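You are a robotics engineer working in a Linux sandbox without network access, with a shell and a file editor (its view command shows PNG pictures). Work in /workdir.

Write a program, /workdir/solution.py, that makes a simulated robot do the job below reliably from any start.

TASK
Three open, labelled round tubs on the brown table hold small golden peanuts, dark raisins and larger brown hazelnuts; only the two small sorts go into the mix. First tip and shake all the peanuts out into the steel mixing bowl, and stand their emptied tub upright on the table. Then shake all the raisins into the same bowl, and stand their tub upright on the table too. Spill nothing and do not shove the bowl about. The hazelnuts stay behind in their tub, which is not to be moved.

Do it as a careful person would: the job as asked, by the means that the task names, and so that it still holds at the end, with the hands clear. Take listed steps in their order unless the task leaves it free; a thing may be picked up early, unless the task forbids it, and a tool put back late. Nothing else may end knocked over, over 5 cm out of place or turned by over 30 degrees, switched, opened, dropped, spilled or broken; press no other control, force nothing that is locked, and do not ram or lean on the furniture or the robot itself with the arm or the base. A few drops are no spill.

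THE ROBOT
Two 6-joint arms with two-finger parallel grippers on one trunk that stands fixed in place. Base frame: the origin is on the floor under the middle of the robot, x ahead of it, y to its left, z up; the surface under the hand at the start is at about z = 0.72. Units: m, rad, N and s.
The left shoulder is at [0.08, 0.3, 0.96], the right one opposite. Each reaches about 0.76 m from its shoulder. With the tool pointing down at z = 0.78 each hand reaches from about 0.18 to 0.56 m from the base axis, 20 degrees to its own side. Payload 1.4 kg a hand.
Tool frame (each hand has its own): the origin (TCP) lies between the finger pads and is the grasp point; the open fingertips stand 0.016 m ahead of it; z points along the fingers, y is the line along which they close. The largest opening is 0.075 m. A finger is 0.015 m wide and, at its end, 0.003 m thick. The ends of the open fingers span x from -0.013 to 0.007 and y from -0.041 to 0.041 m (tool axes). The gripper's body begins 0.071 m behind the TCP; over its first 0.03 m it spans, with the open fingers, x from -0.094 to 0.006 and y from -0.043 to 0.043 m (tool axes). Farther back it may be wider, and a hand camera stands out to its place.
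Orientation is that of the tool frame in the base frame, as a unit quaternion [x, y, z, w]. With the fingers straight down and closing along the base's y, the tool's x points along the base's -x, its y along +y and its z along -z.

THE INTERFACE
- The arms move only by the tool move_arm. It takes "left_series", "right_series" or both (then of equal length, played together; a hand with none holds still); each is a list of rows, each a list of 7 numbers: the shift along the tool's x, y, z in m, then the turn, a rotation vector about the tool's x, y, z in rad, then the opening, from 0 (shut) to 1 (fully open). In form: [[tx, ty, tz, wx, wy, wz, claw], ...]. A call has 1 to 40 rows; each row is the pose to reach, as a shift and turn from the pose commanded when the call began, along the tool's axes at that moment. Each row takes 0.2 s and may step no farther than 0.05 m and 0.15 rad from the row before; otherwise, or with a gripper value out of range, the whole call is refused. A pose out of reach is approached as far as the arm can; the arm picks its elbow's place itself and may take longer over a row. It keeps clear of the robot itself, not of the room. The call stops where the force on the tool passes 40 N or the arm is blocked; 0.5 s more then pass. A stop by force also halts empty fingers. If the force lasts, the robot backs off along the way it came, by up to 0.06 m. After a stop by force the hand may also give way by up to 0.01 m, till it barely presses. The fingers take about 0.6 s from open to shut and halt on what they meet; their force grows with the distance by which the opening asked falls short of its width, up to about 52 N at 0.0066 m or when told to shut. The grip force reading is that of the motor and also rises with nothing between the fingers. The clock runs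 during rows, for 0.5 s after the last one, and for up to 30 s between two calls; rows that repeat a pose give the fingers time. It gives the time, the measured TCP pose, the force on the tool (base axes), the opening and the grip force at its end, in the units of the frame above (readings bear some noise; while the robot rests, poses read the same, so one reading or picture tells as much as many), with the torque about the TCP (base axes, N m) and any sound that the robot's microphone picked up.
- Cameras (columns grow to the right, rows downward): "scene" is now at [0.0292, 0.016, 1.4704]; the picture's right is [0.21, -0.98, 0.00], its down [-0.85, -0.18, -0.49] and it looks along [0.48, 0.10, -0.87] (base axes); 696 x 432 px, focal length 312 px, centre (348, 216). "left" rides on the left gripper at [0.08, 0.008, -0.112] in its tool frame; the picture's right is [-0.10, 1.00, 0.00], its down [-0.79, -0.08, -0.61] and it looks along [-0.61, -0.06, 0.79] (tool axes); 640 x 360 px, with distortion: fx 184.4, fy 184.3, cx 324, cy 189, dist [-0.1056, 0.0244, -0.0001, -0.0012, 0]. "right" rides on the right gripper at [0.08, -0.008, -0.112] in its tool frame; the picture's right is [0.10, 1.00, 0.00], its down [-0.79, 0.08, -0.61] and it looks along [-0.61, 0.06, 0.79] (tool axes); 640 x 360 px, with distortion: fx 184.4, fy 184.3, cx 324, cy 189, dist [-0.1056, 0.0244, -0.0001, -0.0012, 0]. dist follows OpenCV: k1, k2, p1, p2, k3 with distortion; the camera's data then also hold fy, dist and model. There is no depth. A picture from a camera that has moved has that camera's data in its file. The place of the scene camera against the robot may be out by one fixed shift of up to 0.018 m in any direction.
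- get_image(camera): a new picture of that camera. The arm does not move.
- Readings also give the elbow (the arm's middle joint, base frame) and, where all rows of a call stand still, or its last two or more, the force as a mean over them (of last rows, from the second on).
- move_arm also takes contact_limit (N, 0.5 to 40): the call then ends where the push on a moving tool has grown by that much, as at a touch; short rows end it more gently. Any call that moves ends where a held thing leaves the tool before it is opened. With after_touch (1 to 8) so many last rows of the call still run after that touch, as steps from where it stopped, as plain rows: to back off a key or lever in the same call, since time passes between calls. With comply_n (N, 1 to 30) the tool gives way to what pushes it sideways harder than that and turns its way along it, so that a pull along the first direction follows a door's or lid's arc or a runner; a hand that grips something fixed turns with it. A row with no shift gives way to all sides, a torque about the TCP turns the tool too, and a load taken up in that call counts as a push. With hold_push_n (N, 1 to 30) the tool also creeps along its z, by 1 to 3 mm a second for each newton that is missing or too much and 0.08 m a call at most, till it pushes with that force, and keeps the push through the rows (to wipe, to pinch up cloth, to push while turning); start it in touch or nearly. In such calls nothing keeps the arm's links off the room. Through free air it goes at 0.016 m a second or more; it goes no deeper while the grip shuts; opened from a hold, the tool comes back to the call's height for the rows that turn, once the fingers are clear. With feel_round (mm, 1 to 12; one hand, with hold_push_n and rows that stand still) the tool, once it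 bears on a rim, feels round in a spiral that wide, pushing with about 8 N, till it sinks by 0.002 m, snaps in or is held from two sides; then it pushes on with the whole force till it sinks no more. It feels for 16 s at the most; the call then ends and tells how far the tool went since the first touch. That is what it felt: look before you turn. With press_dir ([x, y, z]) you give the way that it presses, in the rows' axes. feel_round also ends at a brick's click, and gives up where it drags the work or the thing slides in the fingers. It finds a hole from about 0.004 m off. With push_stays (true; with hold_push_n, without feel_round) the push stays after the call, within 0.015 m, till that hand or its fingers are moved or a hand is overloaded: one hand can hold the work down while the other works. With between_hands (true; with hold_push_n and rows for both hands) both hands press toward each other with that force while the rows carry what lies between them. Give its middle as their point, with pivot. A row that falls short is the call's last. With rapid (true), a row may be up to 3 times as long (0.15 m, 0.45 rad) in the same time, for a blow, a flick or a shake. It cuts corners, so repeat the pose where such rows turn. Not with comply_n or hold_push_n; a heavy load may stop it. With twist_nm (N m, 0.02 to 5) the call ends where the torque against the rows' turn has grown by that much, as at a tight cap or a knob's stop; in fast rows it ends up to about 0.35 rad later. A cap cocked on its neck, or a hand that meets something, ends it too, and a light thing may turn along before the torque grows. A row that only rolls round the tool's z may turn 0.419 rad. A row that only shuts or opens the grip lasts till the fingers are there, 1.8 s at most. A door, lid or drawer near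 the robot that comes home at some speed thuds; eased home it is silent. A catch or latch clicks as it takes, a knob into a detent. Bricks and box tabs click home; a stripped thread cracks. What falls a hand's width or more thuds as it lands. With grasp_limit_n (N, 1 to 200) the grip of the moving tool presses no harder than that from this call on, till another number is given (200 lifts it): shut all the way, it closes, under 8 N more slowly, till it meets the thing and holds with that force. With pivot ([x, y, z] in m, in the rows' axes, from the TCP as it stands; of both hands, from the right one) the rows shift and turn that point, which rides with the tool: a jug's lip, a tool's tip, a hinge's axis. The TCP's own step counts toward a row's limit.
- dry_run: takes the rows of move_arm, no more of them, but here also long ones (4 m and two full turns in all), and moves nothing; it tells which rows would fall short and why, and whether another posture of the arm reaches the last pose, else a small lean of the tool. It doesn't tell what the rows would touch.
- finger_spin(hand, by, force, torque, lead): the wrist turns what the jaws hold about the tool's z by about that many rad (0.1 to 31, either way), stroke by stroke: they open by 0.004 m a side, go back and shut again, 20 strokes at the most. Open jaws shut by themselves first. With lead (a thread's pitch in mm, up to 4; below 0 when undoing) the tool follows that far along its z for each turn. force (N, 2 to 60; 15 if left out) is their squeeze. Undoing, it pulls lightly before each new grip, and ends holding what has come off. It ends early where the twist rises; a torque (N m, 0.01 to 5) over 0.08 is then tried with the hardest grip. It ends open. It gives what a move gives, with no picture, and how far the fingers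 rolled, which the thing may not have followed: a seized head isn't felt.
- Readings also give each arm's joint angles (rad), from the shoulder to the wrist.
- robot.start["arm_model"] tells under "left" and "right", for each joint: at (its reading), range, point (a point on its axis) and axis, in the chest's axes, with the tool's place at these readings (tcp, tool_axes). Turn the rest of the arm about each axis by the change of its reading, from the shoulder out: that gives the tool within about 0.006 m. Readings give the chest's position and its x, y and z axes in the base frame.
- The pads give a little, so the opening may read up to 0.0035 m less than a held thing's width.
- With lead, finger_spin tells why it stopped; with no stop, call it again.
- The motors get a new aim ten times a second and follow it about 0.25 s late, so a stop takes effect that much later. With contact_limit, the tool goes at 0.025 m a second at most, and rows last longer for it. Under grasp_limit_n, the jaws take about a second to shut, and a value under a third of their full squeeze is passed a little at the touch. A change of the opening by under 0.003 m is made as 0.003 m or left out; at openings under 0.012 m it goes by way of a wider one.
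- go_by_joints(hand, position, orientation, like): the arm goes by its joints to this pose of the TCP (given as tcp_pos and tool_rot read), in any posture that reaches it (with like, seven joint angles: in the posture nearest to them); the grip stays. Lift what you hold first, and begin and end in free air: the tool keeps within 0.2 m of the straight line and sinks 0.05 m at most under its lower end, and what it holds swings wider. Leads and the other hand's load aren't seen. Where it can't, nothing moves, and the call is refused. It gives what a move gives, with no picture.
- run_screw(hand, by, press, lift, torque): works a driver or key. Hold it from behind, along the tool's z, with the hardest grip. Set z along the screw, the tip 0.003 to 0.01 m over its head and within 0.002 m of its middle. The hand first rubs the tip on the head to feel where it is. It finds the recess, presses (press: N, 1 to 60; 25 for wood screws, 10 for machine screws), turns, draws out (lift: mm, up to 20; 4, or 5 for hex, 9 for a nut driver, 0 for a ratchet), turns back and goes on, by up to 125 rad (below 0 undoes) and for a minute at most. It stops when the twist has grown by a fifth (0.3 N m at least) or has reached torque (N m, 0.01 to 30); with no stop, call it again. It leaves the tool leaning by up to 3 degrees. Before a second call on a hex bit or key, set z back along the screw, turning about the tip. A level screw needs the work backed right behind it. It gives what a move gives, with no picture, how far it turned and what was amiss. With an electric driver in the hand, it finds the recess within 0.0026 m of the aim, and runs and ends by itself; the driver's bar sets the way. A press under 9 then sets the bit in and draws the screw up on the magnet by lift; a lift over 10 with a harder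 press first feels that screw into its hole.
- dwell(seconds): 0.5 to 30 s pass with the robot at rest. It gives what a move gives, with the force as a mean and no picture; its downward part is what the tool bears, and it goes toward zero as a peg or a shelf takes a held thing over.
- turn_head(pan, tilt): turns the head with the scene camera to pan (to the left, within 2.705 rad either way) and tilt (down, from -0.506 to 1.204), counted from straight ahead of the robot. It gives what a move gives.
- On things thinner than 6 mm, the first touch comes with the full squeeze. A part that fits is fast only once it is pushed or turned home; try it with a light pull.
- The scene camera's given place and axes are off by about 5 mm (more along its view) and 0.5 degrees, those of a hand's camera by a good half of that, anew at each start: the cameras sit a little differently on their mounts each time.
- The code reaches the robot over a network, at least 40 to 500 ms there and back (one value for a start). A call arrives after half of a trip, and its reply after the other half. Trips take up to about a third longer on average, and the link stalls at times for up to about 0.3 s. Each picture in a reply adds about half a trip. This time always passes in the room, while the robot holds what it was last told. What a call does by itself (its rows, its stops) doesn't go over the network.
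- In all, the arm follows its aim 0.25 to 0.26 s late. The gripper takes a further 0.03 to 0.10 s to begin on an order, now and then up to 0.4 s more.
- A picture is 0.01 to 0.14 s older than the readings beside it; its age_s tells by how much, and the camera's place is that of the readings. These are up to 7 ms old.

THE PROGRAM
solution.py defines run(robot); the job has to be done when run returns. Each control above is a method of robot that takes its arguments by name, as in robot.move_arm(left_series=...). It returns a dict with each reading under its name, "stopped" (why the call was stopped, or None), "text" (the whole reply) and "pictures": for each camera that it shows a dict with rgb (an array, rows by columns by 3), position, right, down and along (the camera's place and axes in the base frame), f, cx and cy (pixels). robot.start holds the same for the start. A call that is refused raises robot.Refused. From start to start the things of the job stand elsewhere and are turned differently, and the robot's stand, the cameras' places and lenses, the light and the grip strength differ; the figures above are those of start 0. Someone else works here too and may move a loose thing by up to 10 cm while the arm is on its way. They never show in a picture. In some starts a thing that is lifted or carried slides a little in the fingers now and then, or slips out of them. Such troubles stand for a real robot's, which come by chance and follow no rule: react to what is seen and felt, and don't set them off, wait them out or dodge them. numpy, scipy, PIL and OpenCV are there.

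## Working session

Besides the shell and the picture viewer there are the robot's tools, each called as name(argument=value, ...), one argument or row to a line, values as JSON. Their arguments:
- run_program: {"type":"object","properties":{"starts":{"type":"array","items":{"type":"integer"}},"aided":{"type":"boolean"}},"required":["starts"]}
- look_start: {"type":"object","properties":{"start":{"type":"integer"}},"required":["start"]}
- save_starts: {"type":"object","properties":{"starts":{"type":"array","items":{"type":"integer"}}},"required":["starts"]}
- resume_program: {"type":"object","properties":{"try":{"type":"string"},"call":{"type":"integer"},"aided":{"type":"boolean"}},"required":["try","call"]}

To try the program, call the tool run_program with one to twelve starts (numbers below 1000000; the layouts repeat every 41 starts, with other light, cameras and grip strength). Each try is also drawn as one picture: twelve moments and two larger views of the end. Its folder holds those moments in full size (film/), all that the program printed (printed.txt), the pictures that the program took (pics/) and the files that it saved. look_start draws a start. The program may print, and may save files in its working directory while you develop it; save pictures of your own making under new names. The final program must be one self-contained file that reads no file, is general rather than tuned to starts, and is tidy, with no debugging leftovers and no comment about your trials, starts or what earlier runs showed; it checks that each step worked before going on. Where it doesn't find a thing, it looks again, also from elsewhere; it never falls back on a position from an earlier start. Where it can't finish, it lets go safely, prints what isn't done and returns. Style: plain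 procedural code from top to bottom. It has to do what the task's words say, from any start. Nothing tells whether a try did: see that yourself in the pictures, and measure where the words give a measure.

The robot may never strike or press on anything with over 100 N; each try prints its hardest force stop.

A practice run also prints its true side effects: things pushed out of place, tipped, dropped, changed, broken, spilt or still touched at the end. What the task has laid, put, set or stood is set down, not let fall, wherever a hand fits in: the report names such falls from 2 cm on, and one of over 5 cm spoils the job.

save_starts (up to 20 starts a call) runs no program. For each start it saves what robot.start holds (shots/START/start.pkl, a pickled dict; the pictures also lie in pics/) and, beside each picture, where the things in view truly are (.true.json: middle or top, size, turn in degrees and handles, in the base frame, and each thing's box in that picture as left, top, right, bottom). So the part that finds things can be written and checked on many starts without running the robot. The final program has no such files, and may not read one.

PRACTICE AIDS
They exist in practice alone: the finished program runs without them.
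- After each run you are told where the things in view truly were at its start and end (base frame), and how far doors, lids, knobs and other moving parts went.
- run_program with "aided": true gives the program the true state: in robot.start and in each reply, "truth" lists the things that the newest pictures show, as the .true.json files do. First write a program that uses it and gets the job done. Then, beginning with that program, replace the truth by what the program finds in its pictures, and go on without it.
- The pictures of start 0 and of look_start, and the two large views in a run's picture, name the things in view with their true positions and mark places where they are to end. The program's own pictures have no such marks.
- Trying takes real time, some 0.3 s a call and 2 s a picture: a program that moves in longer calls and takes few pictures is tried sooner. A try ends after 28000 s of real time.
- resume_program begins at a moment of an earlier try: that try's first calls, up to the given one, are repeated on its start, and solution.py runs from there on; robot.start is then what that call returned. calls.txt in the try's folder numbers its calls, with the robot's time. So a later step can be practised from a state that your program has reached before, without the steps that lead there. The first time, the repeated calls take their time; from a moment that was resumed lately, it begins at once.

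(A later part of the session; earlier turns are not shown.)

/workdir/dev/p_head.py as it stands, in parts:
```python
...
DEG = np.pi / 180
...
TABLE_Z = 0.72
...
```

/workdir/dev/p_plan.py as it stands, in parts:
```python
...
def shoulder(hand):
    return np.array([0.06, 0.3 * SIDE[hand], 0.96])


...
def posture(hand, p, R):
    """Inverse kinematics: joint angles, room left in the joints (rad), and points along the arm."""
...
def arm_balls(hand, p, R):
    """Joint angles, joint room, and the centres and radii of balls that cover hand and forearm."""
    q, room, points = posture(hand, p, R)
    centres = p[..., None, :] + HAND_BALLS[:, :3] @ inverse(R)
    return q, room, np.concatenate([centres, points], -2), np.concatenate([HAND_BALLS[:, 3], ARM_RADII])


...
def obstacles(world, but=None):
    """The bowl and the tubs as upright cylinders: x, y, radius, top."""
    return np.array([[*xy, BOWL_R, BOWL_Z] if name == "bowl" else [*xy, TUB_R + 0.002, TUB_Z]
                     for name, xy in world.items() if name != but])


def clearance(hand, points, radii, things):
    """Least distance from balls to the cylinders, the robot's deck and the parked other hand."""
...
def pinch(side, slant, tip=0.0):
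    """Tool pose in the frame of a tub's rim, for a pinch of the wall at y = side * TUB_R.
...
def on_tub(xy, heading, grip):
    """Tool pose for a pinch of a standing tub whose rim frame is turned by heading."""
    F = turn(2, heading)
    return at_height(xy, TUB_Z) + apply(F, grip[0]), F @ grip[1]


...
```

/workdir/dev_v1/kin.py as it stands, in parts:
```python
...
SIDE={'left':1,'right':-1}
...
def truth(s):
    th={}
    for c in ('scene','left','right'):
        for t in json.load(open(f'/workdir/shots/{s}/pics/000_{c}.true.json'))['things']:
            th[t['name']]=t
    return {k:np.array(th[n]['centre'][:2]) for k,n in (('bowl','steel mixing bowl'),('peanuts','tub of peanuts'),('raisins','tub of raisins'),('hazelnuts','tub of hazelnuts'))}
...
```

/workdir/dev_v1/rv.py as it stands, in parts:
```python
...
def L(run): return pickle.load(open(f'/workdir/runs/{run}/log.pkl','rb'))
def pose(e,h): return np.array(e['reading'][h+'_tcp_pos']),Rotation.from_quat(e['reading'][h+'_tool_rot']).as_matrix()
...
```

run_program(
  starts=[1,4,12,16,24,26],
  aided=true,
)

```text
start 1: the program ran to its end; ended at 210 s after 102 calls; force stops 0; side effects: none; picture: runs/010_start1/film.png
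truly, at the start (base frame, m): tub of peanuts middle [0.5, -0.145, 0.764], turned 136.0 degrees; steel mixing bowl middle [0.437, 0.194, 0.77], turned 21.0 degrees; brown table top [0.728, 0.38, 0.72], turned -90.0 degrees; tub of raisins middle [0.67, 0.142, 0.764], turned -173.0 degrees; tub of hazelnuts middle [0.649, 0.32, 0.764], turned -90.0 degrees; flour scoop middle [0.639, -0.2, 0.736], turned -90.0 degrees; clear tub middle [0.769, -0.23, 0.747], turned 0.0 degrees; clear tub middle [0.7, 0.589, 0.747], turned -90.0 degrees
truly, at the end (base frame, m): tub of peanuts middle [0.491, -0.057, 0.764], turned -163.0 degrees; steel mixing bowl middle [0.437, 0.194, 0.77], turned 21.0 degrees; brown table top [0.728, 0.38, 0.72], turned -90.0 degrees; tub of raisins middle [0.523, 0.485, 0.764], turned -89.0 degrees
truly, parts that move: right box latch turns from 0 (shut) to 80 (open) degrees: 0 at the start, 0 to 0 on the way, 0 at the end; kitchen scale tare button slides from 0 (shut) to 2 (open) mm: -0 at the start, -0 to -0 on the way, -0 at the end; storage box handle turns from 0 (shut) to 180 (open) degrees: -0 at the start, -0 to -0 on the way, -0 at the end; left box latch turns from 0 (shut) to 80 (open) degrees: 0 at the start, 0 to 0 on the way, 0 at the end
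peanuts left -1 slant 54 tip 0 heading 294 1.4
  place [ 0.5  -0.05] 2.5
raisins left -1 slant 54 tip 8 heading 294 1.7
  place [0.53 0.49] 0.7

start 4: the program ran to its end; ended at 190 s after 100 calls; force stops 0; side effects: none; picture: runs/010_start4/film.png
truly, at the start (base frame, m): tub of peanuts middle [0.621, -0.031, 0.764], turned 173.0 degrees; steel mixing bowl middle [0.408, 0.214, 0.77], turned -114.0 degrees; brown table top [0.728, 0.33, 0.72], turned -90.0 degrees; tub of raisins middle [0.751, 0.134, 0.764], turned -130.0 degrees; tub of hazelnuts middle [0.73, 0.304, 0.764], turned -90.0 degrees; flour scoop middle [0.72, -0.216, 0.736], turned -90.0 degrees; clear tub middle [0.7, 0.539, 0.747], turned -90.0 degrees
truly, at the end (base frame, m): tub of peanuts middle [0.557, 0.015, 0.764], turned -179.0 degrees; steel mixing bowl middle [0.408, 0.214, 0.77], turned -114.0 degrees; brown table top [0.728, 0.33, 0.72], turned -90.0 degrees; tub of raisins middle [0.572, 0.42, 0.764], turned -110.0 degrees
truly, parts that move: kitchen scale tare button slides from 0 (shut) to 2 (open) mm: -0 at the start, -0 to -0 on the way, -0 at the end; right box latch turns from 0 (shut) to 80 (open) degrees: 0 at the start, 0 to 0 on the way, 0 at the end; storage box handle turns from 0 (shut) to 180 (open) degrees: -0 at the start, -0 to -0 on the way, -0 at the end; left box latch turns from 0 (shut) to 80 (open) degrees: 0 at the start, 0 to 0 on the way, 0 at the end
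peanuts left -1 slant 54 tip 0 heading 306 1.5
  place [0.56 0.01] 2.6
raisins left -1 slant 54 tip 16 heading 312 2.1
  place [0.57 0.43] 0.8

start 12: the program ran to its end; ended at 339 s after 178 calls; force stops 0; side effects: none; picture: runs/010_start12/film.png
truly, at the start (base frame, m): tub of peanuts middle [0.711, -0.114, 0.764], turned 74.0 degrees; steel mixing bowl middle [0.524, 0.192, 0.77], turned 140.0 degrees; brown table top [0.728, 0.33, 0.72], turned -90.0 degrees; tub of raisins middle [0.754, 0.086, 0.764], turned 44.0 degrees; flour scoop middle [0.72, -0.282, 0.736], turned -90.0 degrees; tub of hazelnuts middle [0.73, 0.238, 0.764], turned -90.0 degrees; clear tub middle [0.7, 0.539, 0.747], turned -90.0 degrees
truly, at the end (base frame, m): tub of peanuts middle [0.563, -0.06, 0.764], turned 100.0 degrees; steel mixing bowl middle [0.524, 0.192, 0.77], turned 140.0 degrees; brown table top [0.728, 0.33, 0.72], turned -90.0 degrees; tub of raisins middle [0.57, 0.421, 0.764], turned 20.0 degrees
truly, parts that move: right box latch turns from 0 (shut) to 80 (open) degrees: 0 at the start, 0 to 0 on the way, 0 at the end; storage box handle turns from 0 (shut) to 180 (open) degrees: -0 at the start, -0 to -0 on the way, -0 at the end; kitchen scale tare button slides from 0 (shut) to 2 (open) mm: -0 at the start, -0 to -0 on the way, -0 at the end; left box latch turns from 0 (shut) to 80 (open) degrees: 0 at the start, 0 to 0 on the way, 0 at the end
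peanuts left 1 slant 54 tip 42 heading 18 4.6
Starting over: the fingers hold only the brim
peanuts right 1 slant 54 tip 16 heading 54 5.6
  place [ 0.6  -0.04] 1.8
peanuts left 1 slant 54 tip 0 heading 348 1.5
  place [ 0.56 -0.07] 4.6
raisins left 1 slant 54 tip 30 heading 36 3.8
  place [0.57 0.43] 0.9

start 16: the program ran to its end; ended at 195 s after 101 calls; force stops 0; side effects: none; picture: runs/010_start16/film.png
truly, at the start (base frame, m): tub of peanuts middle [0.213, -0.441, 0.764], turned -20.0 degrees; steel mixing bowl middle [0.287, -0.212, 0.77], turned -55.0 degrees; brown table top [0.712, -0.246, 0.72], turned -135.0 degrees; tub of raisins middle [0.542, -0.395, 0.764], turned 78.0 degrees; flour scoop middle [0.255, -0.608, 0.736], turned -135.0 degrees; tub of hazelnuts middle [0.629, -0.247, 0.764], turned -135.0 degrees; clear tub middle [0.325, -0.721, 0.747], turned -45.0 degrees
truly, at the end (base frame, m): tub of peanuts middle [0.355, -0.448, 0.764], turned -5.0 degrees; steel mixing bowl middle [0.287, -0.212, 0.77], turned -54.0 degrees; brown table top [0.712, -0.246, 0.72], turned -135.0 degrees; tub of raisins middle [0.532, -0.4, 0.764], turned -170.0 degrees; flour scoop middle [0.255, -0.608, 0.736], turned -135.0 degrees; clear tub middle [0.325, -0.721, 0.747], turned -45.0 degrees
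truly, parts that move: kitchen scale tare button slides from 0 (shut) to 2 (open) mm: -0 at the start, -0 to -0 on the way, -0 at the end; right box latch turns from 0 (shut) to 80 (open) degrees: 0 at the start, 0 to 0 on the way, 0 at the end
peanuts right -1 slant 54 tip 16 heading 24 2.1
  place [ 0.35 -0.44] 2.0
raisins right -1 slant 54 tip 0 heading 282 1.5
  place [ 0.53 -0.4 ] 0.4

start 24: the program ran to its end; ended at 265 s after 154 calls; force stops 0; side effects: none; picture: runs/010_start24/film.png
truly, at the start (base frame, m): tub of peanuts middle [0.777, 0.041, 0.764], turned -4.0 degrees; steel mixing bowl middle [0.491, 0.102, 0.77], turned 143.0 degrees; brown table top [0.778, 0.38, 0.72], turned -90.0 degrees; tub of raisins middle [0.766, 0.193, 0.764], turned -122.0 degrees; tub of hazelnuts middle [0.78, 0.377, 0.764], turned -90.0 degrees; flour scoop middle [0.77, -0.143, 0.736], turned -90.0 degrees
truly, at the end (base frame, m): tub of peanuts middle [0.808, 0.047, 0.764], turned -33.0 degrees; steel mixing bowl middle [0.49, 0.102, 0.77], turned 142.0 degrees; brown table top [0.778, 0.38, 0.72], turned -90.0 degrees; tub of raisins middle [0.766, 0.193, 0.764], turned -122.0 degrees
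truly, parts that move: kitchen scale tare button slides from 0 (shut) to 2 (open) mm: -0 at the start, -0 to -0 on the way, -0 at the end
peanuts left -1 slant 49 tip 36 heading 294 4.3
Starting over: the arm does not get where it is sent
peanuts left -1 slant 54 tip 36 heading 294 3.7
  STOPPED 52.8 stopped in row 2 (left hand): the arm was blocked; the commanded pose 
Starting over: stopped in row 2 (left hand): the arm was blocked; the commanded pose is now the measured one
peanuts left -1 slant 54 tip 36 heading 294 3.7
  STOPPED 78.5 stopped in row 1 (left hand): the arm was blocked; the commanded pose 
Starting over: stopped in row 1 (left hand): the arm was blocked; the commanded pose is now the measured one
peanuts left -1 slant 54 tip 36 heading 294 3.6
  STOPPED 102.8 stopped in row 2 (left hand): the arm was blocked; the commanded pose 
Starting over: stopped in row 2 (left hand): the arm was blocked; the commanded pose is now the measured one
peanuts left -1 slant 54 tip 30 heading 294 3.1
  STOPPED 128.2 stopped in row 4 (left hand): the arm was blocked; the commanded pose 
Starting over: stopped in row 4 (left hand): the arm was blocked; the commanded pose is now the measured one
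peanuts left -1 slant 54 tip 30 heading 294 3.0
  STOPPED 153.8 stopped in row 2 (left hand): the arm was blocked; the commanded pose 
Starting over: stopped in row 2 (left hand): the arm was blocked; the commanded pose is now the measured one
peanuts left -1 slant 54 tip 30 heading 294 3.0
  STOPPED 177.0 stopped in row 1 (left hand): the arm was blocked; the commanded pose 
Starting over: stopped in row 1 (left hand): the arm was blocked; the commanded pose is now the measured one
peanuts left -1 slant 54 tip 30 heading 294 3.0
  STOPPED 199.0 stopped in row 1 (left hand): the arm was blocked; the commanded pose 
Starting over: stopped in row 1 (left hand): the arm was blocked; the commanded pose is now the measured one
peanuts left -1 slant 54 tip 30 heading 294 3.1
  STOPPED 219.7 stopped in row 5 (left hand): the arm was blocked; the commanded pose 
Starting over: stopped in row 5 (left hand): the arm was blocked; the commanded pose is now the measured one
peanuts left -1 slant 54 tip 30 heading 294 3.2
Starting over: the fingers have missed the tub's wall
Not done: emptying the tub of peanuts, emptying the tub of raisins

start 26: the program ran to its end; ended at 328 s after 194 calls; force stops 0; side effects: none; picture: runs/010_start26/film.png
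truly, at the start (base frame, m): tub of peanuts middle [0.709, -0.07, 0.764], turned -39.0 degrees; steel mixing bowl middle [0.547, -0.189, 0.77], turned 41.0 degrees; brown table top [0.564, 0.253, 0.72], turned -45.0 degrees; tub of raisins middle [0.74, 0.157, 0.764], turned -62.0 degrees; clear tub middle [0.397, 0.381, 0.747], turned -45.0 degrees; storage box lid middle [0.503, 0.488, 0.843], turned -45.0 degrees; right box latch middle [0.592, 0.399, 0.835], turned to 0.0 degrees (shut 0.0, open 80.0); tub of hazelnuts middle [0.583, 0.238, 0.764], turned -45.0 degrees; storage box middle [0.503, 0.488, 0.78], turned -45.0 degrees; storage box handle middle [0.523, 0.507, 0.849], turned to -0.0 degrees (shut 0.0, open 180.0); left box latch middle [0.415, 0.576, 0.835], turned to 0.0 degrees (shut 0.0, open 80.0); spoon middle [0.3, 0.542, 0.769], turned 139.0 degrees; bowl middle [0.276, 0.564, 0.756], turned -45.0 degrees; hazelnuts tub lid middle [0.721, 0.354, 0.724], turned -45.0 degrees; small zip bag middle [0.383, 0.64, 0.722]; small zip bag middle [0.376, 0.648, 0.725]
truly, at the end (base frame, m): tub of peanuts middle [0.429, 0.122, 0.764], turned -17.0 degrees; steel mixing bowl middle [0.547, -0.189, 0.77], turned 41.0 degrees; brown table top [0.564, 0.253, 0.72], turned -45.0 degrees; tub of raisins middle [0.603, 0.023, 0.764], turned -64.0 degrees; left box latch middle [0.415, 0.576, 0.835], turned to 0.0 degrees (shut 0.0, open 80.0); storage box lid middle [0.503, 0.488, 0.843], turned -45.0 degrees; storage box handle middle [0.523, 0.507, 0.849], turned to -0.0 degrees (shut 0.0, open 180.0); spoon middle [0.3, 0.542, 0.769], turned 139.0 degrees; bowl middle [0.276, 0.564, 0.756], turned -45.0 degrees; clear tub middle [0.397, 0.381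, 0.747], turned -45.0 degrees; small zip bag middle [0.204, 0.464, 0.722]; storage box middle [0.503, 0.488, 0.78], turned -45.0 degrees; right box latch middle [0.592, 0.399, 0.835], turned to 0.0 degrees (shut 0.0, open 80.0); small zip bag middle [0.383, 0.64, 0.722]; nut pouch middle [0.181, 0.721, 0.736]
truly, parts that move: right box latch turns from 0 (shut) to 80 (open) degrees: 0 at the start, 0 to 0 on the way, 0 at the end; storage box handle turns from 0 (shut) to 180 (open) degrees: -0 at the start, -0 to -0 on the way, -0 at the end; left box latch turns from 0 (shut) to 80 (open) degrees: 0 at the start, 0 to 0 on the way, 0 at the end; kitchen scale tare button slides from 0 (shut) to 2 (open) mm: -0 at the start, -0 to -0 on the way, -0 at the end
  error [-0.026 -0.005] survey change [-0.026 -0.005]
Starting over: the tub is not where it was seen
Starting over: the hand does not reach the tub
peanuts left 1 slant 54 tip 36 heading 6 7.4
  place [0.6  0.04] 2.1
peanuts right 1 slant 54 tip 0 heading 42 1.5
  place [0.42 0.11] 7.0
raisins left 1 slant 54 tip 8 heading 24 6.3
  place [0.63 0.04] 2.3
raisins right 1 slant 54 tip 0 heading 42 1.6
  place [0.6  0.02] 0.6
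```

```bash
cd /workdir; python3 dev/rv.py 010_start24 | sed -n 4,48p | cut -c1-170; python3 dev/rv.py 010_start12 | sed -n 5,34p | cut -c1-170
```

```text
   5.3 joints r dp[ 1  1 -1] dR[0 1 1] F[ 4 -1  5] gap 0.0749 0.2 
  12.2 joints l dp[-1  3  5] dR[0 0 0] F[-1  1  2] gap 0.0749 0.0 
  13.8 move l dp[ 1 -2  1] dR[0 0 0] F[-4  2  1] gap 0.064 0.0 
       == look s0.48 inhand [ 23  25 170] ax [-0.31  0.7  -0.64] dguess [-18   2 -33] true pea tilt 0 z[0.72, 0.808] err [ -8   3 -33] seen tilt 7
  20.3 move l dp[-3  2 -5] dR[1 1 0] F[-11   6   3] gap 0.064 0.0 
  21.1 move l dp[2 0 1] dR[0 0 0] F[-7  3  1] gap 0.064 0.1 
       == hover s0.32 inhand [53 54 67] ax [-0.56  0.68 -0.46] dguess [11 -2  5] true pea tilt 0 z[0.72, 0.808] err [  6   1 -28] seen tilt 2
  23.6 move l dp[-13  -4  -2] dR[0 1 0] F[ 3  0 -1] gap 0.064 0.1 
  24.4 move l dp[-12  -3  -6] dR[0 1 0] F[-2  0  0] gap 0.064 0.1 
  25.2 move l dp[-3 -6 22] dR[-1 -2  0] F[-2  1  2] gap 0.064 0.1 
  26.2 move l dp[-8 -1  3] dR[0 0 0] F[-2  1  2] gap 0.064 0.1 
  26.9 move l dp[-18   3 -27] dR[1 3 0] F[ 0  1 -4] gap 0.064 0.1 
  27.9 move l dp[-1 -3 25] dR[-1 -3  0] F[-3  0  3] gap 0.064 0.0 
  28.7 move l dp[-11   2 -11] dR[1 1 0] F[ 0 -1 -3] gap 0.064 0.6 
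  29.5 move l dp[-16   5 -22] dR[1 2 0] F[-2  0 -3] gap 0.064 0.0 
  32.1 move l dp[-2  5  6] dR[-1 -1  1] F[ 8 -4  0] gap 0.064 0.1 
  33.9 joints l dp[4 3 0] dR[1 0 0] F[ 3 -1  2] gap 0.064 0.1 
  39.8 joints l dp[-6  3  3] dR[0 1 0] F[-7  3 -1] gap 0.064 0.1 
  41.4 move l dp[ 5 -4  2] dR[ 0 -1  0] F[ 7 -2  2] gap 0.064 0.1 
       == look s0.50 inhand [ 23  40 165] ax [-0.43  0.59 -0.68] dguess [ -2   2 -30] true pea tilt 0 z[0.72, 0.808] err [ -8   4 -29] seen tilt 6
  47.3 move l dp[ 0  5 -4] dR[1 0 0] F[-8  4  3] gap 0.064 0.0 
  48.1 move l dp[ 1 -2  2] dR[0 0 0] F[-10   5   3] gap 0.064 0.0 
       == hover s0.33 inhand [63 52 58] ax [-0.63  0.69 -0.36] dguess [8 2 0] true pea tilt 0 z[0.72, 0.808] err [  1   8 -29] seen tilt 6
  51.1 move l dp[ -6  -1 -14] dR[0 1 0] F[-4  1  1] gap 0.064 0.0 
  52.8 move l dp[-11   4 -31] dR[1 3 0] F[ 3 -1 -4] gap 0.064 0.1 stopped in row 2 (left hand): the arm was blocked; the commanded pose is now the measured one
  55.3 move l dp[-3  0 27] dR[-1 -3  0] F[-10   3  -3] gap 0.064 0.0 
  57.1 joints l dp[5 2 0] dR[ 1 -1  0] F[ 3 -2 -1] gap 0.064 0.1 
  63.8 joints l dp[-2  4  6] dR[0 0 1] F[ 6 -1  4] gap 0.064 0.1 
  65.5 move l dp[ 2 -1  2] dR[0 0 0] F[-10   3   0] gap 0.064 0.1 
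       == look s0.48 inhand [ 17  45 169] ax [-0.43  0.57 -0.7 ] dguess [ -1  -1 -30] true pea tilt 0 z[0.72, 0.808] err [ -9   3 -30] seen tilt 6
  72.0 move l dp[-1 -1 -6] dR[0 0 0] F[-8  3  2] gap 0.064 0.0 
  72.8 move l dp[ 1 -1 -3] dR[0 0 0] F[-1  0  0] gap 0.064 0.0 
  73.6 move l dp[ 0 -1 -3] dR[0 0 0] F[ 3 -2 -2] gap 0.064 0.0 
  74.3 move l dp[ 0 -1 -3] dR[0 0 0] F[12 -5 -4] gap 0.064 0.1 
       == hover s0.30 inhand [63 55 62] ax [-0.59  0.68 -0.43] dguess [11  0 -4] true pea tilt 0 z[0.72, 0.808] err [  5   3 -34] seen tilt 3
  77.3 move l dp[-6 -1  7] dR[0 1 0] F[ 3 -2  0] gap 0.064 0.2 
  78.5 move l dp[12 -9 61] dR[-2 -6  0] F[-1  2  2] gap 0.064 0.0 stopped in row 1 (left hand): the arm was blocked; the commanded pose is now the measured one
  80.6 move l dp[  1   0 -29] dR[1 3 0] F[-12   4  -2] gap 0.064 0.1 
  82.5 joints l dp[5 3 1] dR[ 1 -1  0] F[3 0 0] gap 0.064 0.0 
  88.8 joints l dp[-5  5  2] dR[0 1 0] F[-6  2 -2] gap 0.064 0.0 
  90.4 move l dp[ 3 -4  0] dR[0 0 0] F[-10   3   0] gap 0.064 0.1 
       == look s0.49 inhand [ 19  46 165] ax [-0.44  0.55 -0.71] dguess [ -1   0 -29] true pea tilt 0 z[0.72, 0.808] err [-10   3 -29] seen tilt 5
  97.1 move l dp[ 3 -2  4] dR[ 0 -1  0] F[-11   5   3] gap 0.064 0.1 
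  97.9 move l dp[ 3 -1  4] dR[ 0 -1  0] F[1 0 1] gap 0.064 0.1 
  98.7 move l dp[1 0 1] dR[0 0 0] F[ 2 -1  0] gap 0.064 0.0 
  13.6 joints l dp[-3 -4  3] dR[ 0  0 -1] F[-9  7 -2] gap 0.075 0.1 
  15.4 move l dp[-1  4 -2] dR[0 1 0] F[-6  4  0] gap 0.0639 0.0 
       == look s0.60 inhand [ 18 -76 132] ax [-0.38 -0.56 -0.74] dguess [-11  -6  28] true pea tilt 0 z[0.72, 0.808] err [ 3 -7 28] seen tilt 4
  22.7 move l dp[3 0 1] dR[0 0 0] F[-7  4  3] gap 0.0639 0.1 
  23.7 move l dp[ 1  0 -3] dR[0 0 0] F[ 2 -2  1] gap 0.0639 0.0 
  24.7 move l dp[ 0  2 -7] dR[0 0 0] F[10 -6 -2] gap 0.0639 0.0 
  25.8 move l dp[-1  1 -6] dR[0 1 0] F[ 2 -1 -1] gap 0.0639 0.1 
       == hover s0.40 inhand [ 56 -47  74] ax [-0.63 -0.71 -0.3 ] dguess [16  1 -8] true pea tilt 0 z[0.72, 0.808] err [10 -6 20] seen tilt 8
  28.9 move l dp[-3  7 26] dR[ 0 -1  0] F[-4  3  2] gap 0.0639 0.0 
  29.9 move l dp[-5  7 16] dR[0 0 0] F[ 1 -1 -2] gap 0.0639 0.1 
  30.9 move l dp[-6  7 10] dR[0 0 0] F[-1  2  0] gap 0.0639 0.0 
  31.9 move l dp[-5  6 13] dR[0 0 0] F[0 0 0] gap 0.0639 0.1 
  32.9 move l dp[-7  7  1] dR[0 0 0] F[-1  1 -3] gap 0.0639 0.0 
  33.9 move l dp[-8  7 -2] dR[1 1 0] F[-1  1 -2] gap 0.0639 0.1 
  34.9 move l dp[-10   8  -9] dR[1 1 0] F[ 0  1 -3] gap 0.0639 0.1 
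  36.0 move l dp[-7  6  2] dR[0 0 0] F[ 2  1 -3] gap 0.0639 0.1 
       == in s0.33 inhand [ 30 -58   7] ax [-0.55 -0.7  -0.45] dguess [-9 -8  5] true pea tilt 0 z[0.72, 0.808] err [  9 -13  24] seen tilt 3
  44.7 move l dp[-12   6 -32] dR[3 5 0] F[0 0 0] gap 0.0033 58.4 
       == shut true pea tilt 36 z[0.715, 0.859]
  47.5 move l dp[0 2 6] dR[ 0 -1  0] F[ 8 -6 -6] gap 0.003 59.2 
       == lift s0.35 inhand [ -1 -51  12] ax [-0.8  -0.11 -0.59] dguess [ 22 -11 -13] true pea tilt 38 z[0.744, 0.891] err [ 3 -4 26] seen tilt 41
  50.4 move l dp[ 4 -2 18] dR[-1 -2  0] F[-7  3  0] gap 0.0033 59.0 
  51.8 move l dp[ -3   4 -15] dR[1 2 0] F[ 3 -3 -5] gap 0.0033 59.3 
       == lower true pea tilt 35 z[0.722, 0.862]
  53.6 move l dp[ -7   2 -19] dR[1 3 0] F[-5  3 -1] gap 0.0033 58.5 
       == lower true pea tilt 38 z[0.73, 0.877]
  55.1 move l dp[-1 -1 18] dR[0 0 0] F[ 1  0 -5] gap 0.003 59.6 
  56.4 move l dp[ 7 -5 55] dR[-3 -4  0] F[-6  3  1] gap 0.0027 59.0 
       == lower true pea tilt 37 z[0.709, 0.854]
  58.3 move l dp[ -5   2 -31] dR[1 2 0] F[-5  3 -2] gap 0.003 59.0 
```

View /workdir/runs/010_start24/film.png

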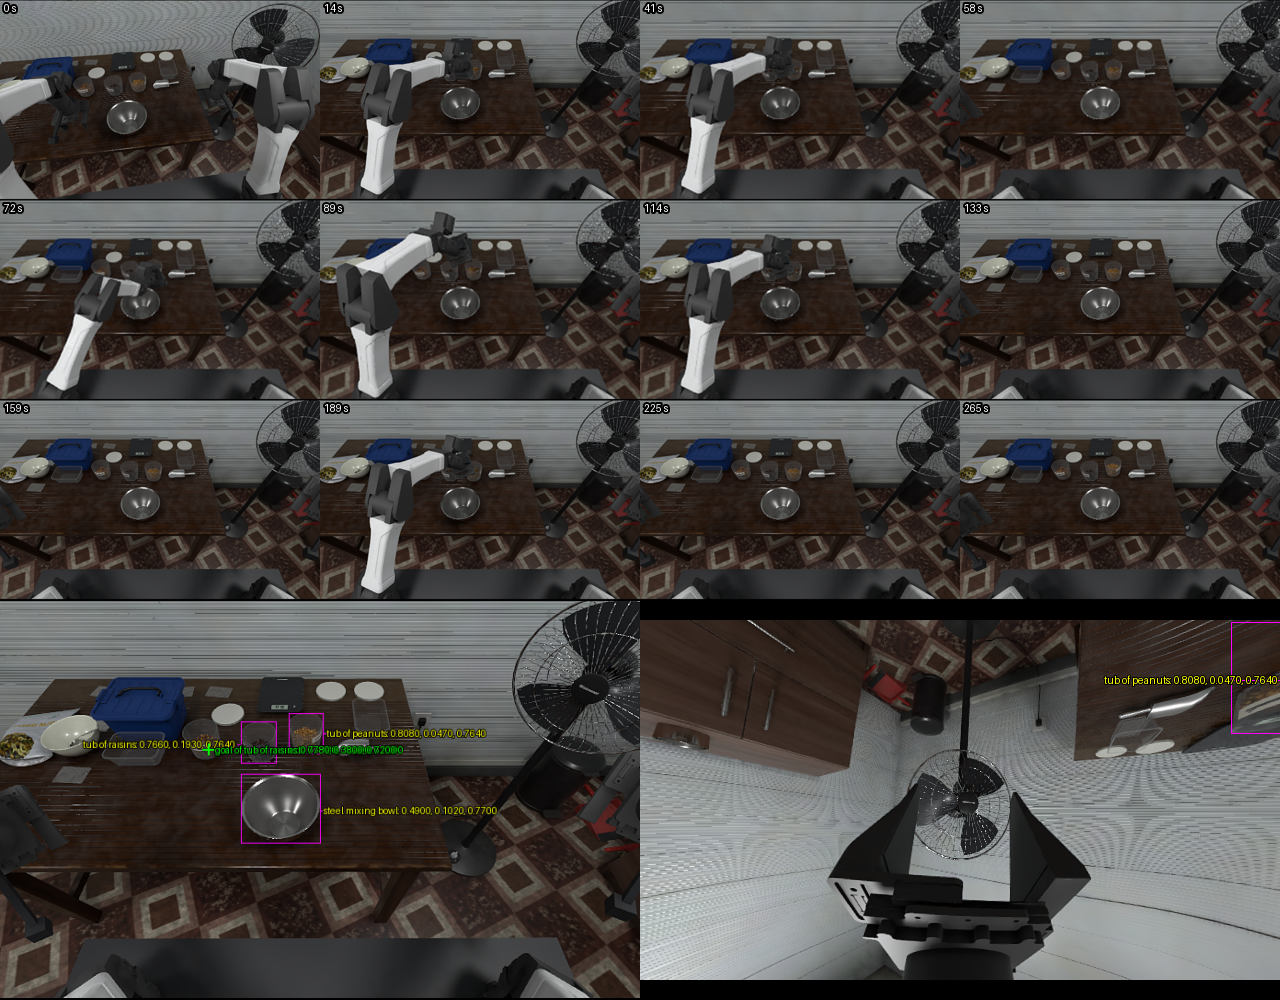

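```bash
cd /workdir; python3 - <<'E'
exec(open('/workdir/dev/rv.py').read().split("if __name__")[0])
for run,t0,t1 in(('010_start24',21,30),('010_start24',47,53),('010_start24',74,79),('010_start12',25,59)):
  print(run)
  for e in L(run):
    r=e['reading']
    if 'goal' in e and t0<r['t']<t1:
        p,R=pose(e,'left');q,room,_=posture('left',*e['goal'])
        k=[k for k in r if 'reach' in k]
        print(r['t'],'goal',e['goal'][0],f'room{room:.2f}','dp',((p-e['goal'][0])*1000).round(),'q',np.round(r['left_joint angles'],2)[[1,3,4,5]],'want',q[1:5].round(2),r[k[0]][:110] if k else '')
e=[e for e in L('010_start24') if 'goal' in e and 23<e['reading']['t']<24][0];print(e['reading']['text'][:900])
E
grep -n "" runs/010_start24/calls.txt | sed -n 10,22p | cut -c1-200
```

```text
010_start24
21.1 goal [0.689 0.019 0.806] room0.30 dp [ 2. -0.  1.] q [ 1.18  1.08 -0.16  1.39] want [ 1.18  1.08 -0.16 -0.18] 
23.6 goal [0.743 0.02  0.76 ] room-0.07 dp [-13.  -4.  -2.] q [1.65 0.28 0.19 1.36] want [ 1.67  0.24  0.19 -0.21] row 5 (row 5: the arm is stretched; short by 0.012 m and 0.0 rad)
24.4 goal [0.743 0.02  0.76 ] room-0.07 dp [-12.  -3.  -6.] q [1.66 0.29 0.17 1.36] want [ 1.67  0.24  0.19 -0.21] row 1 (row 1: the arm is stretched; short by 0.005 m and 0.0 rad)
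25.2 goal [0.743 0.02  0.76 ] room-0.07 dp [-3. -6. 22.] q [1.64 0.26 0.16 1.36] want [ 1.67  0.24  0.19 -0.21] row 1 (row 1: the arm is stretched; short by 0.013 m and 0.017 rad)
26.2 goal [0.743 0.02  0.76 ] room-0.07 dp [-8. -1.  3.] q [1.65 0.28 0.17 1.36] want [ 1.67  0.24  0.19 -0.21] row 2 (row 2: the arm is stretched; short by 0.008 m and 0.017 rad)
26.9 goal [0.743 0.02  0.76 ] room-0.07 dp [-18.   3. -27.] q [1.71 0.24 0.22 1.36] want [ 1.67  0.24  0.19 -0.21] row 1 (row 1: the arm is stretched; short by 0.008 m and 0.0 rad)
27.9 goal [0.743 0.02  0.76 ] room-0.07 dp [-1. -3. 25.] q [1.63 0.27 0.16 1.36] want [ 1.67  0.24  0.19 -0.21] row 2 (row 2: the arm is stretched; short by 0.009 m and 0.017 rad)
28.7 goal [0.743 0.02  0.76 ] room-0.07 dp [-11.   2. -11.] q [1.69 0.25 0.19 1.36] want [ 1.67  0.24  0.19 -0.21] row 1 (row 1: the arm is stretched; short by 0.02 m and 0.035 rad)
29.5 goal [0.743 0.02  0.76 ] room-0.07 dp [-16.   5. -22.] q [1.7  0.24 0.22 1.36] want [ 1.67  0.24  0.19 -0.21] row 1 (row 1: the arm is stretched; short by 0.014 m and 0.017 rad)
010_start24
47.3 goal [0.69  0.019 0.808] room0.34 dp [-0.  5. -4.] q [ 1.17  1.13 -0.24  1.3 ] want [ 1.17  1.13 -0.25 -0.27] 
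48.1 goal [0.69  0.019 0.808] room0.34 dp [ 1. -2.  2.] q [ 1.18  1.12 -0.24  1.3 ] want [ 1.17  1.13 -0.25 -0.27] 
51.1 goal [0.741 0.022 0.759] room-0.02 dp [ -6.  -1. -14.] q [1.68 0.32 0.08 1.27] want [ 1.69  0.26  0.11 -0.31] 
52.8 goal [0.741 0.022 0.759] room-0.02 dp [-11.   4. -31.] q [1.71 0.3  0.11 1.26] want [ 1.69  0.26  0.11 -0.31] 
010_start24
74.3 goal [0.689 0.018 0.808] room0.34 dp [-0. -1. -3.] q [ 1.18  1.14 -0.26  1.3 ] want [ 1.17  1.14 -0.25 -0.27] 
77.3 goal [0.744 0.02  0.754] room-0.04 dp [-6. -1.  7.] q [1.62 0.38 0.07 1.27] want [ 1.71  0.24  0.11 -0.31] row 6 (row 6: the arm is stretched; short by 0.005 m and 0.0 rad)
78.5 goal [0.744 0.02  0.754] room-0.04 dp [12. -9. 61.] q [1.61 0.28 0.05 1.27] want [ 1.71  0.24  0.11 -0.31] row 1 (row 1: the arm is stretched; short by 0.006 m and 0.0 rad)
010_start12
25.8 goal [ 0.673 -0.035  0.862] room0.33 dp [-1.  1. -6.] q [ 1.1   1.12 -0.2   1.89] want [ 1.09  1.12 -0.2   0.32] 
28.9 goal [ 0.718 -0.072  0.807] room-0.08 dp [-3.  7. 26.] q [1.56 0.3  0.14 1.89] want [1.63 0.24 0.15 0.33] row 6 (row 6: the arm is stretched; short by 0.013 m and 0.0 rad)
29.9 goal [ 0.718 -0.072  0.807] room-0.08 dp [-5.  7. 16.] q [1.6  0.24 0.16 1.9 ] want [1.63 0.24 0.15 0.33] row 1 (row 1: the arm is stretched; short by 0.005 m and 0.0 rad)
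30.9 goal [ 0.718 -0.072  0.807] room-0.08 dp [-6.  7. 10.] q [1.59 0.28 0.14 1.9 ] want [1.63 0.24 0.15 0.33] row 1 (row 1: the arm is stretched; short by 0.008 m and 0.0 rad)
31.9 goal [ 0.718 -0.072  0.807] room-0.08 dp [-5.  6. 13.] q [1.6  0.24 0.16 1.9 ] want [1.63 0.24 0.15 0.33] row 1 (row 1: the arm is stretched; short by 0.012 m and 0.0 rad)
32.9 goal [ 0.718 -0.072  0.807] room-0.08 dp [-7.  7.  1.] q [1.63 0.22 0.16 1.9 ] want [1.63 0.24 0.15 0.33] row 1 (row 1: the arm is stretched; short by 0.006 m and 0.0 rad)
33.9 goal [ 0.718 -0.072  0.807] room-0.08 dp [-8.  7. -2.] q [1.61 0.27 0.14 1.91] want [1.63 0.24 0.15 0.33] row 1 (row 1: the arm is stretched; short by 0.01 m and 0.0 rad)
34.9 goal [ 0.718 -0.072  0.807] room-0.08 dp [-10.   8.  -9.] q [1.64 0.24 0.17 1.91] want [1.63 0.24 0.15 0.33] row 1 (row 1: the arm is stretched; short by 0.006 m and 0.0 rad)
36.0 goal [ 0.718 -0.072  0.807] room-0.08 dp [-7.  6.  2.] q [1.62 0.25 0.14 1.91] want [1.63 0.24 0.15 0.33] row 1 (row 1: the arm is stretched; short by 0.014 m and 0.017 rad)
44.7 goal [ 0.711 -0.066  0.81 ] room-0.02 dp [-12.   6. -32.] q [1.65 0.24 0.22 1.91] want [1.62 0.25 0.15 0.34] 
47.5 goal [ 0.702 -0.061  0.837] room0.06 dp [-0.  2.  6.] q [ 1.34  0.72 -0.06  1.91] want [ 1.37  0.64 -0.    0.34] 
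50.4 goal [ 0.711 -0.066  0.83 ] room-0.01 dp [ 4. -2. 18.] q [1.51 0.35 0.12 1.91] want [1.53 0.34 0.14 0.34] 
51.8 goal [ 0.711 -0.066  0.84 ] room-0.01 dp [ -3.   4. -15.] q [1.52 0.36 0.17 1.91] want [1.51 0.34 0.16 0.34] 
53.6 goal [ 0.711 -0.066  0.817] room-0.01 dp [ -7.   2. -19.] q [1.59 0.3  0.17 1.91] want [1.57 0.31 0.13 0.34] 
55.1 goal [ 0.711 -0.066  0.79 ] room-0.03 dp [-1. -1. 18.] q [1.62 0.25 0.15 1.91] want [1.66 0.24 0.12 0.34] row 1 (row 1: the arm is stretched; short by 0.005 m and 0.017 rad)
56.4 goal [ 0.711 -0.066  0.79 ] room-0.03 dp [ 7. -5. 55.] q [1.53 0.35 0.06 1.91] want [1.66 0.24 0.12 0.34] row 2 (row 2: the arm is stretched; short by 0.005 m and 0.017 rad)
58.3 goal [ 0.711 -0.066  0.837] room-0.01 dp [ -5.   2. -31.] q [1.56 0.34 0.15 1.91] want [1.52 0.34 0.15 0.34] 
t: 23.6
left_tcp_pos: [0.7302, 0.0163, 0.7575]
left_tool_rot: [0.587, 0.643, 0.048, 0.49]
left_ft_force: [2.8, -0.3, -1.4]
left_ft_torque: [0.02, 0.15, 0.05]
left_finger_gap: 0.064
left_gripper_force: 0.1
left_joint angles: [0.403, 1.651, 0.0, 0.284, 0.188, 1.365, -0.962]
left_elbow: [0.3209, 0.1891, 0.9391]
left hand out of reach, approached as far as the arm can: row 5 (row 5: the arm is stretched; short by 0.012 m and 0.0 rad)
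right_tcp_pos: [0.28, -0.4496, 1.0696]
right_tool_rot: [0.263, 0.869, -0.123, 0.401]
right_ft_force: [1.7, -0.8, 2.2]
right_ft_torque: [0.01, 0.08, 0.03]
right_finger_gap: 0.0749
right_gripper_force: 0.0
right_joint angles: [-0.6, -0.593, 0.0, 2.082, 0.787, 1.564, -0.01]
right_elbow: [-0.045, -0.2279, 1.1791]
left joints allow a turn about the tool's z of: [0.175, 0.0]
chest position: [0.0, 0.0, 0.9599]
chest axes: [[1.0, 0.0, 0.0], [0.0, 1.0, 0.0], [0.0, 0.0, 1
10:10 16.4 s get_image
11:11 20.3 s move_arm
12:12 21.1 s move_arm
13:13 21.2 s get_image
14:14 23.6 s move_arm
15:15 24.4 s move_arm
16:16 25.2 s move_arm
17:17 26.2 s move_arm
18:18 26.9 s move_arm
19:19 27.9 s move_arm
20:20 28.7 s move_arm
21:21 29.5 s move_arm
22:22 32.1 s move_arm
```

```bash
cd /workdir; cat > dev/t_lag.py <<'E'
exec(open('/workdir/dev/rv.py').read().split("if __name__")[0])
run=sys.argv[1];h=sys.argv[2];cmd=None;prev=None
for e in L(run):
    if 'goal' not in e or e['hand']!=h:continue
    r=e['reading'];m=pose(e,h);short=[k for k in r if 'reach' in k]
    if e['tag']=='joints':cmd=e['goal']
    elif cmd is not None:
        D=cmd[1]@prev[1].T;cmd=cmd[0]+D@(e['goal'][0]-prev[0]),D@e['goal'][1]
    if cmd is not None and float(sys.argv[3])<r['t']<float(sys.argv[4]):
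        qc=posture(h,*cmd)[0];qm=posture(h,*m)[0];qp=posture(h,*prev)[0]
        print(f"{r['t']:6.1f} {e['tag'][:4]} m-cmd {((m[0]-cmd[0])*1000).round().astype(int)!s:15s} m-goal {((m[0]-e['goal'][0])*1000).round().astype(int)!s:15s} dq {((qm-qc)*1000).round().astype(int)!s:28s} moved {((qm-qp)*1000).round().astype(int)} {'SHORT' if short else ''} {'STOP' if r['stopped'] else ''}")
    if short or r['stopped']:cmd=m
    prev=m
E
python3 dev/t_lag.py 010_start4 left 0 95
```

```text
   2.7 join m-cmd [0 0 0]         m-goal [0 0 0]         dq [-1  5 -5  6 -1 11]          moved [  605 -1029   726  -573   -14    11]  
  12.6 join m-cmd [ 0 -3  3]      m-goal [ 0 -3  3]      dq [ -6  -2  -2  -9   7 -12]    moved [-1141  1337 -1193   162  -177   543]  
  14.3 move m-cmd [ 0 -1  9]      m-goal [-2  2  6]      dq [ -4 -19   4  -1   8  -7]    moved [   6  127   91 -208   -4   16]  
  20.8 move m-cmd [2 1 8]         m-goal [ 1  2 -2]      dq [  2 -13  -4   7   1   6]    moved [ -17   40  246 -648  -83 -272]  
  21.6 move m-cmd [2 2 5]         m-goal [ 0  1 -3]      dq [ 6 -7 -4  6 -9 10]          moved [-2 -1  6 -8 -1 -4]  
  24.1 move m-cmd [0 2 5]         m-goal [-3  1 -1]      dq [  3 -16  13   4  -2   5]    moved [ -18  136  -21 -116   26  -15]  
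  25.0 move m-cmd [-1  1  4]      m-goal [ 0 -1 -1]      dq [ -1 -13   9   5   5   2]    moved [ -1  11 -19   3   1   0]  
  36.1 move m-cmd [2 0 6]         m-goal [ 3 -1  2]      dq [  1 -11   5  -7   4  -1]    moved [  1   2  -4 -12   0  -3]  
  37.8 move m-cmd [ -2   2 -16]   m-goal [ -4   2 -22]   dq [ 1 27 -1 -2  1 -1]          moved [  0 -56  60  48  -4   4]  
  39.2 move m-cmd [ -9   7 -30]   m-goal [ -8   5 -14]   dq [ 2 37  7 30  1 -5]          moved [  0 -29  14  26   3  -5]  
  40.2 move m-cmd [-13   9 -36]   m-goal [-5  2 -6]      dq [ 1 38 12 48  0 -7]          moved [ -2 -10   0 -15   0   2]  
  43.8 move m-cmd [ -6   5 -34]   m-goal [-3  2  2]      dq [ 3 38 13 33 -3 -6]          moved [   1 -166 -195  346   -2    0]  
  49.0 move m-cmd [-3 -4 -6]      m-goal [ 5 -9 12]      dq [ -2  -2  15 -14 -28   0]    moved [ -105  -250   252   821  1079 -1706]  
  55.1 move m-cmd [ -3   1 -11]   m-goal [-1  4 -5]      dq [-5 20  4 13 11  0]          moved [ 319 -387  441 -451 -692  149]  
  63.8 move m-cmd [-1 -2 -1]      m-goal [ 3 -4  8]      dq [ -4  -3  13 -12  10  -3]    moved [  629   439   563 -1728 -1444  -726]  
  64.8 move m-cmd [ 0  1 -6]      m-goal [ 2  3 -5]      dq [  2  23   0 -16  -1 -16]    moved [ -9 -13  -5 125   9  65]  
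  68.5 move m-cmd [ 1  2 -5]      m-goal [0 1 1]         dq [ 4 18 -1 -6  0 -3]          moved [-34 -31  21 -38  34 -41]  
  75.1 move m-cmd [-1  1  1]      m-goal [-2 -1  6]      dq [  5 -11   9  -8 -12  10]    moved [ -902    17 -1079  2200  2105   554]  
  84.0 move m-cmd [-3 -2  3]      m-goal [-2 -2  1]      dq [ -5 -18  22 -13  -1  -5]    moved [  18  204 -266 -631 -714 1366]  
  85.9 move m-cmd [ 0 -2  8]      m-goal [2 0 5]         dq [ -5 -10 -12  16   7  -9]    moved [   9   90  263 -342   -5   -1]  
  88.3 move m-cmd [ 2 -1 -1]      m-goal [ 2  2 -9]      dq [  0   9 -14   7   4  -6]    moved [  -9  -60  344 -434   19   30]  
  89.5 move m-cmd [4 0 7]         m-goal [2 1 7]         dq [  4  -6 -17  19  -1   0]    moved [ -1  -1  14 -27   0   4]  
  90.9 move m-cmd [ 6 -1 14]      m-goal [ 2 -1  8]      dq [  4 -21 -11   8   2   4]    moved [ -4   2   8 -23   8  -2]  
```

```bash
cd /workdir; cat > dev/t_reach.py <<'E'
exec(open('/workdir/dev/rv.py').read().split("if __name__")[0])
from kin import truth
H=np.arange(0,360,3)*DEG
for s,name in((24,'peanuts'),(12,'peanuts'),(8,'peanuts'),(14,'raisins'),(26,'peanuts'),(26,'raisins'),(12,'raisins')):
    w=truth(s);print(s,name,w[name],'dist',[round(float(np.linalg.norm(w[name]-shoulder(h)[:2])),3) for h in SIDE])
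    th=obstacles(w,name)
    for slant in (0,18,32,44,54,60):
        o=f'  sl{slant:2d}'
        for tip in (16,24,30,36,42,48,54,60):
            best=(-9,0)
            for h in SIDE:
              for side in(1,-1):
                P=on_tub(w[name],H,pinch(side,slant*DEG,tip*DEG))
                q,room,c,r=arm_balls(h,*P);cl=np.minimum(clearance(h,c,r,th),(c[...,2]-r).min(-1)-TABLE_Z-.012)
                room=np.where(cl>.012,room,-9);i=room.argmax();best=max(best,(room[i],cl[i]))
            o+=f' | t{tip} {best[0]/7*1000:4.0f}' if best[0]>-9 else f' | t{tip}    x'
        print(o)
E
python3 dev/t_reach.py
```

```text
24 peanuts [0.777 0.041] dist [0.762, 0.794]
  sl 0 | t16  -91 | t24  -60 | t30  -38 | t36  -18 | t42   -0 | t48   15 | t54   28 | t60    6
  sl18 | t16  -92 | t24  -61 | t30  -39 | t36  -18 | t42   -0 | t48   16 | t54   29 | t60    7
  sl32 | t16  -72 | t24  -46 | t30  -28 | t36  -11 | t42    5 | t48   18 | t54   29 | t60    6
  sl44 | t16  -48 | t24  -29 | t30  -15 | t36   -2 | t42   10 | t48   20 | t54    0 | t60    4
  sl54 | t16  -30 | t24  -16 | t30   -6 | t36    4 | t42   12 | t48    8 | t54   -5 | t60   -1
  sl60 | t16  -22 | t24  -11 | t30   -3 | t36    5 | t42   10 | t48   -7 | t54   -9 | t60   -6
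12 peanuts [ 0.711 -0.114] dist [0.771, 0.677]
  sl 0 | t16   -6 | t24   25 | t30   47 | t36   64 | t42   78 | t48   86 | t54   93 | t60   94
  sl18 | t16   -7 | t24   24 | t30   46 | t36   67 | t42   85 | t48   96 | t54  102 | t60  103
  sl32 | t16   14 | t24   39 | t30   57 | t36   75 | t42   90 | t48  103 | t54  108 | t60  108
  sl44 | t16   38 | t24   56 | t30   70 | t36   83 | t42   95 | t48  105 | t54  112 | t60  104
  sl54 | t16   56 | t24   69 | t30   79 | t36   89 | t42   97 | t48  104 | t54  109 | t60   96
  sl60 | t16   63 | t24   74 | t30   82 | t36   89 | t42   96 | t48  102 | t54  104 | t60   95
8 peanuts [ 0.773 -0.035] dist [0.788, 0.761]
  sl 0 | t16  -89 | t24  -58 | t30  -37 | t36  -17 | t42    1 | t48   17 | t54   30 | t60   39
  sl18 | t16  -90 | t24  -59 | t30  -37 | t36  -17 | t42    2 | t48   18 | t54   30 | t60   40
  sl32 | t16  -70 | t24  -45 | t30  -26 | t36   -9 | t42    7 | t48   20 | t54   31 | t60   39
  sl44 | t16  -46 | t24  -27 | t30  -13 | t36   -0 | t42   12 | t48   22 | t54   31 | t60   36
  sl54 | t16  -28 | t24  -14 | t30   -4 | t36    5 | t42   14 | t48   22 | t54   27 | t60   31
  sl60 | t16  -20 | t24   -9 | t30   -1 | t36    6 | t42   13 | t48   19 | t54   24 | t60   27
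14 raisins [0.768 0.014] dist [0.764, 0.775]
  sl 0 | t16  -92 | t24  -61 | t30  -40 | t36  -20 | t42   -2 | t48   14 | t54   27 | t60   36
  sl18 | t16  -93 | t24  -62 | t30  -40 | t36  -20 | t42   -1 | t48   14 | t54   27 | t60   37
  sl32 | t16  -73 | t24  -48 | t30  -29 | t36  -12 | t42    2 | t48   16 | t54   28 | t60   36
  sl44 | t16  -49 | t24  -30 | t30  -17 | t36   -5 | t42    6 | t48   16 | t54   26 | t60   32
  sl54 | t16  -31 | t24  -18 | t30   -8 | t36   -0 | t42    5 | t48   15 | t54   22 | t60    3
  sl60 | t16  -23 | t24  -13 | t30   -6 | t36   -0 | t42    5 | t48    9 | t54   15 | t60   -9
26 peanuts [ 0.709 -0.07 ] dist [0.747, 0.689]
  sl 0 | t16  -45 | t24  -22 | t30   -1 | t36   17 | t42   34 | t48   49 | t54   43 | t60   52
  sl18 | t16  -22 | t24    3 | t30   21 | t36   -3 | t42   15 | t48   31 | t54   44 | t60   53
  sl32 | t16  -56 | t24  -33 | t30  -14 | t36    3 | t42   19 | t48   33 | t54   45 | t60   52
  sl44 | t16  -32 | t24  -15 | t30   -2 | t36   10 | t42   22 | t48   34 | t54   43 | t60   49
  sl54 | t16  -14 | t24   -1 | t30    8 | t36   16 | t42   23 | t48   30 | t54   37 | t60   42
  sl60 | t16   -2 | t24    4 | t30   11 | t36   17 | t42   23 | t48   27 | t54   33 | t60   37
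26 raisins [0.74  0.157] dist [0.695, 0.819]
  sl 0 | t16  -34 | t24   -6 | t30   12 | t36   32 | t42   50 | t48   65 | t54   77 | t60    2
  sl18 | t16  -25 | t24    6 | t30   26 | t36   45 | t42   62 | t48   -8 | t54  -11 | t60   -6
  sl32 | t16   -7 | t24   19 | t30  -22 | t36  -23 | t42  -25 | t48  -21 | t54  -19 | t60   -6
  sl44 | t16  -23 | t24  -12 | t30  -21 | t36  -14 | t42  -14 | t48  -13 | t54  -13 | t60  -14
  sl54 | t16    1 | t24   -1 | t30   -2 | t36   -3 | t42   -4 | t48   -6 | t54   -7 | t60  -10
  sl60 | t16    8 | t24    6 | t30    4 | t36    2 | t42   -0 | t48   -2 | t54  -35 | t60  -31
12 raisins [0.754 0.086] dist [0.726, 0.794]
  sl 0 | t16  -55 | t24  -24 | t30   -2 | t36   15 | t42   33 | t48   47 | t54   -4 | t60   -2
  sl18 | t16  -56 | t24  -25 | t30   -3 | t36   18 | t42   36 | t48   52 | t54  -52 | t60 -348
  sl32 | t16  -36 | t24  -10 | t30    8 | t36   25 | t42  -83 | t48  -76 | t54  -72 | t60 -374
  sl44 | t16  -12 | t24    7 | t30   21 | t36   33 | t42  -86 | t48  -93 | t54 -385 | t60 -408
  sl54 | t16    2 | t24   19 | t30   29 | t36   38 | t42  -71 | t48 -364 | t54 -381 | t60 -399
  sl60 | t16    7 | t24   22 | t30   32 | t36   37 | t42  -68 | t48 -336 | t54 -372 | t60 -389
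```

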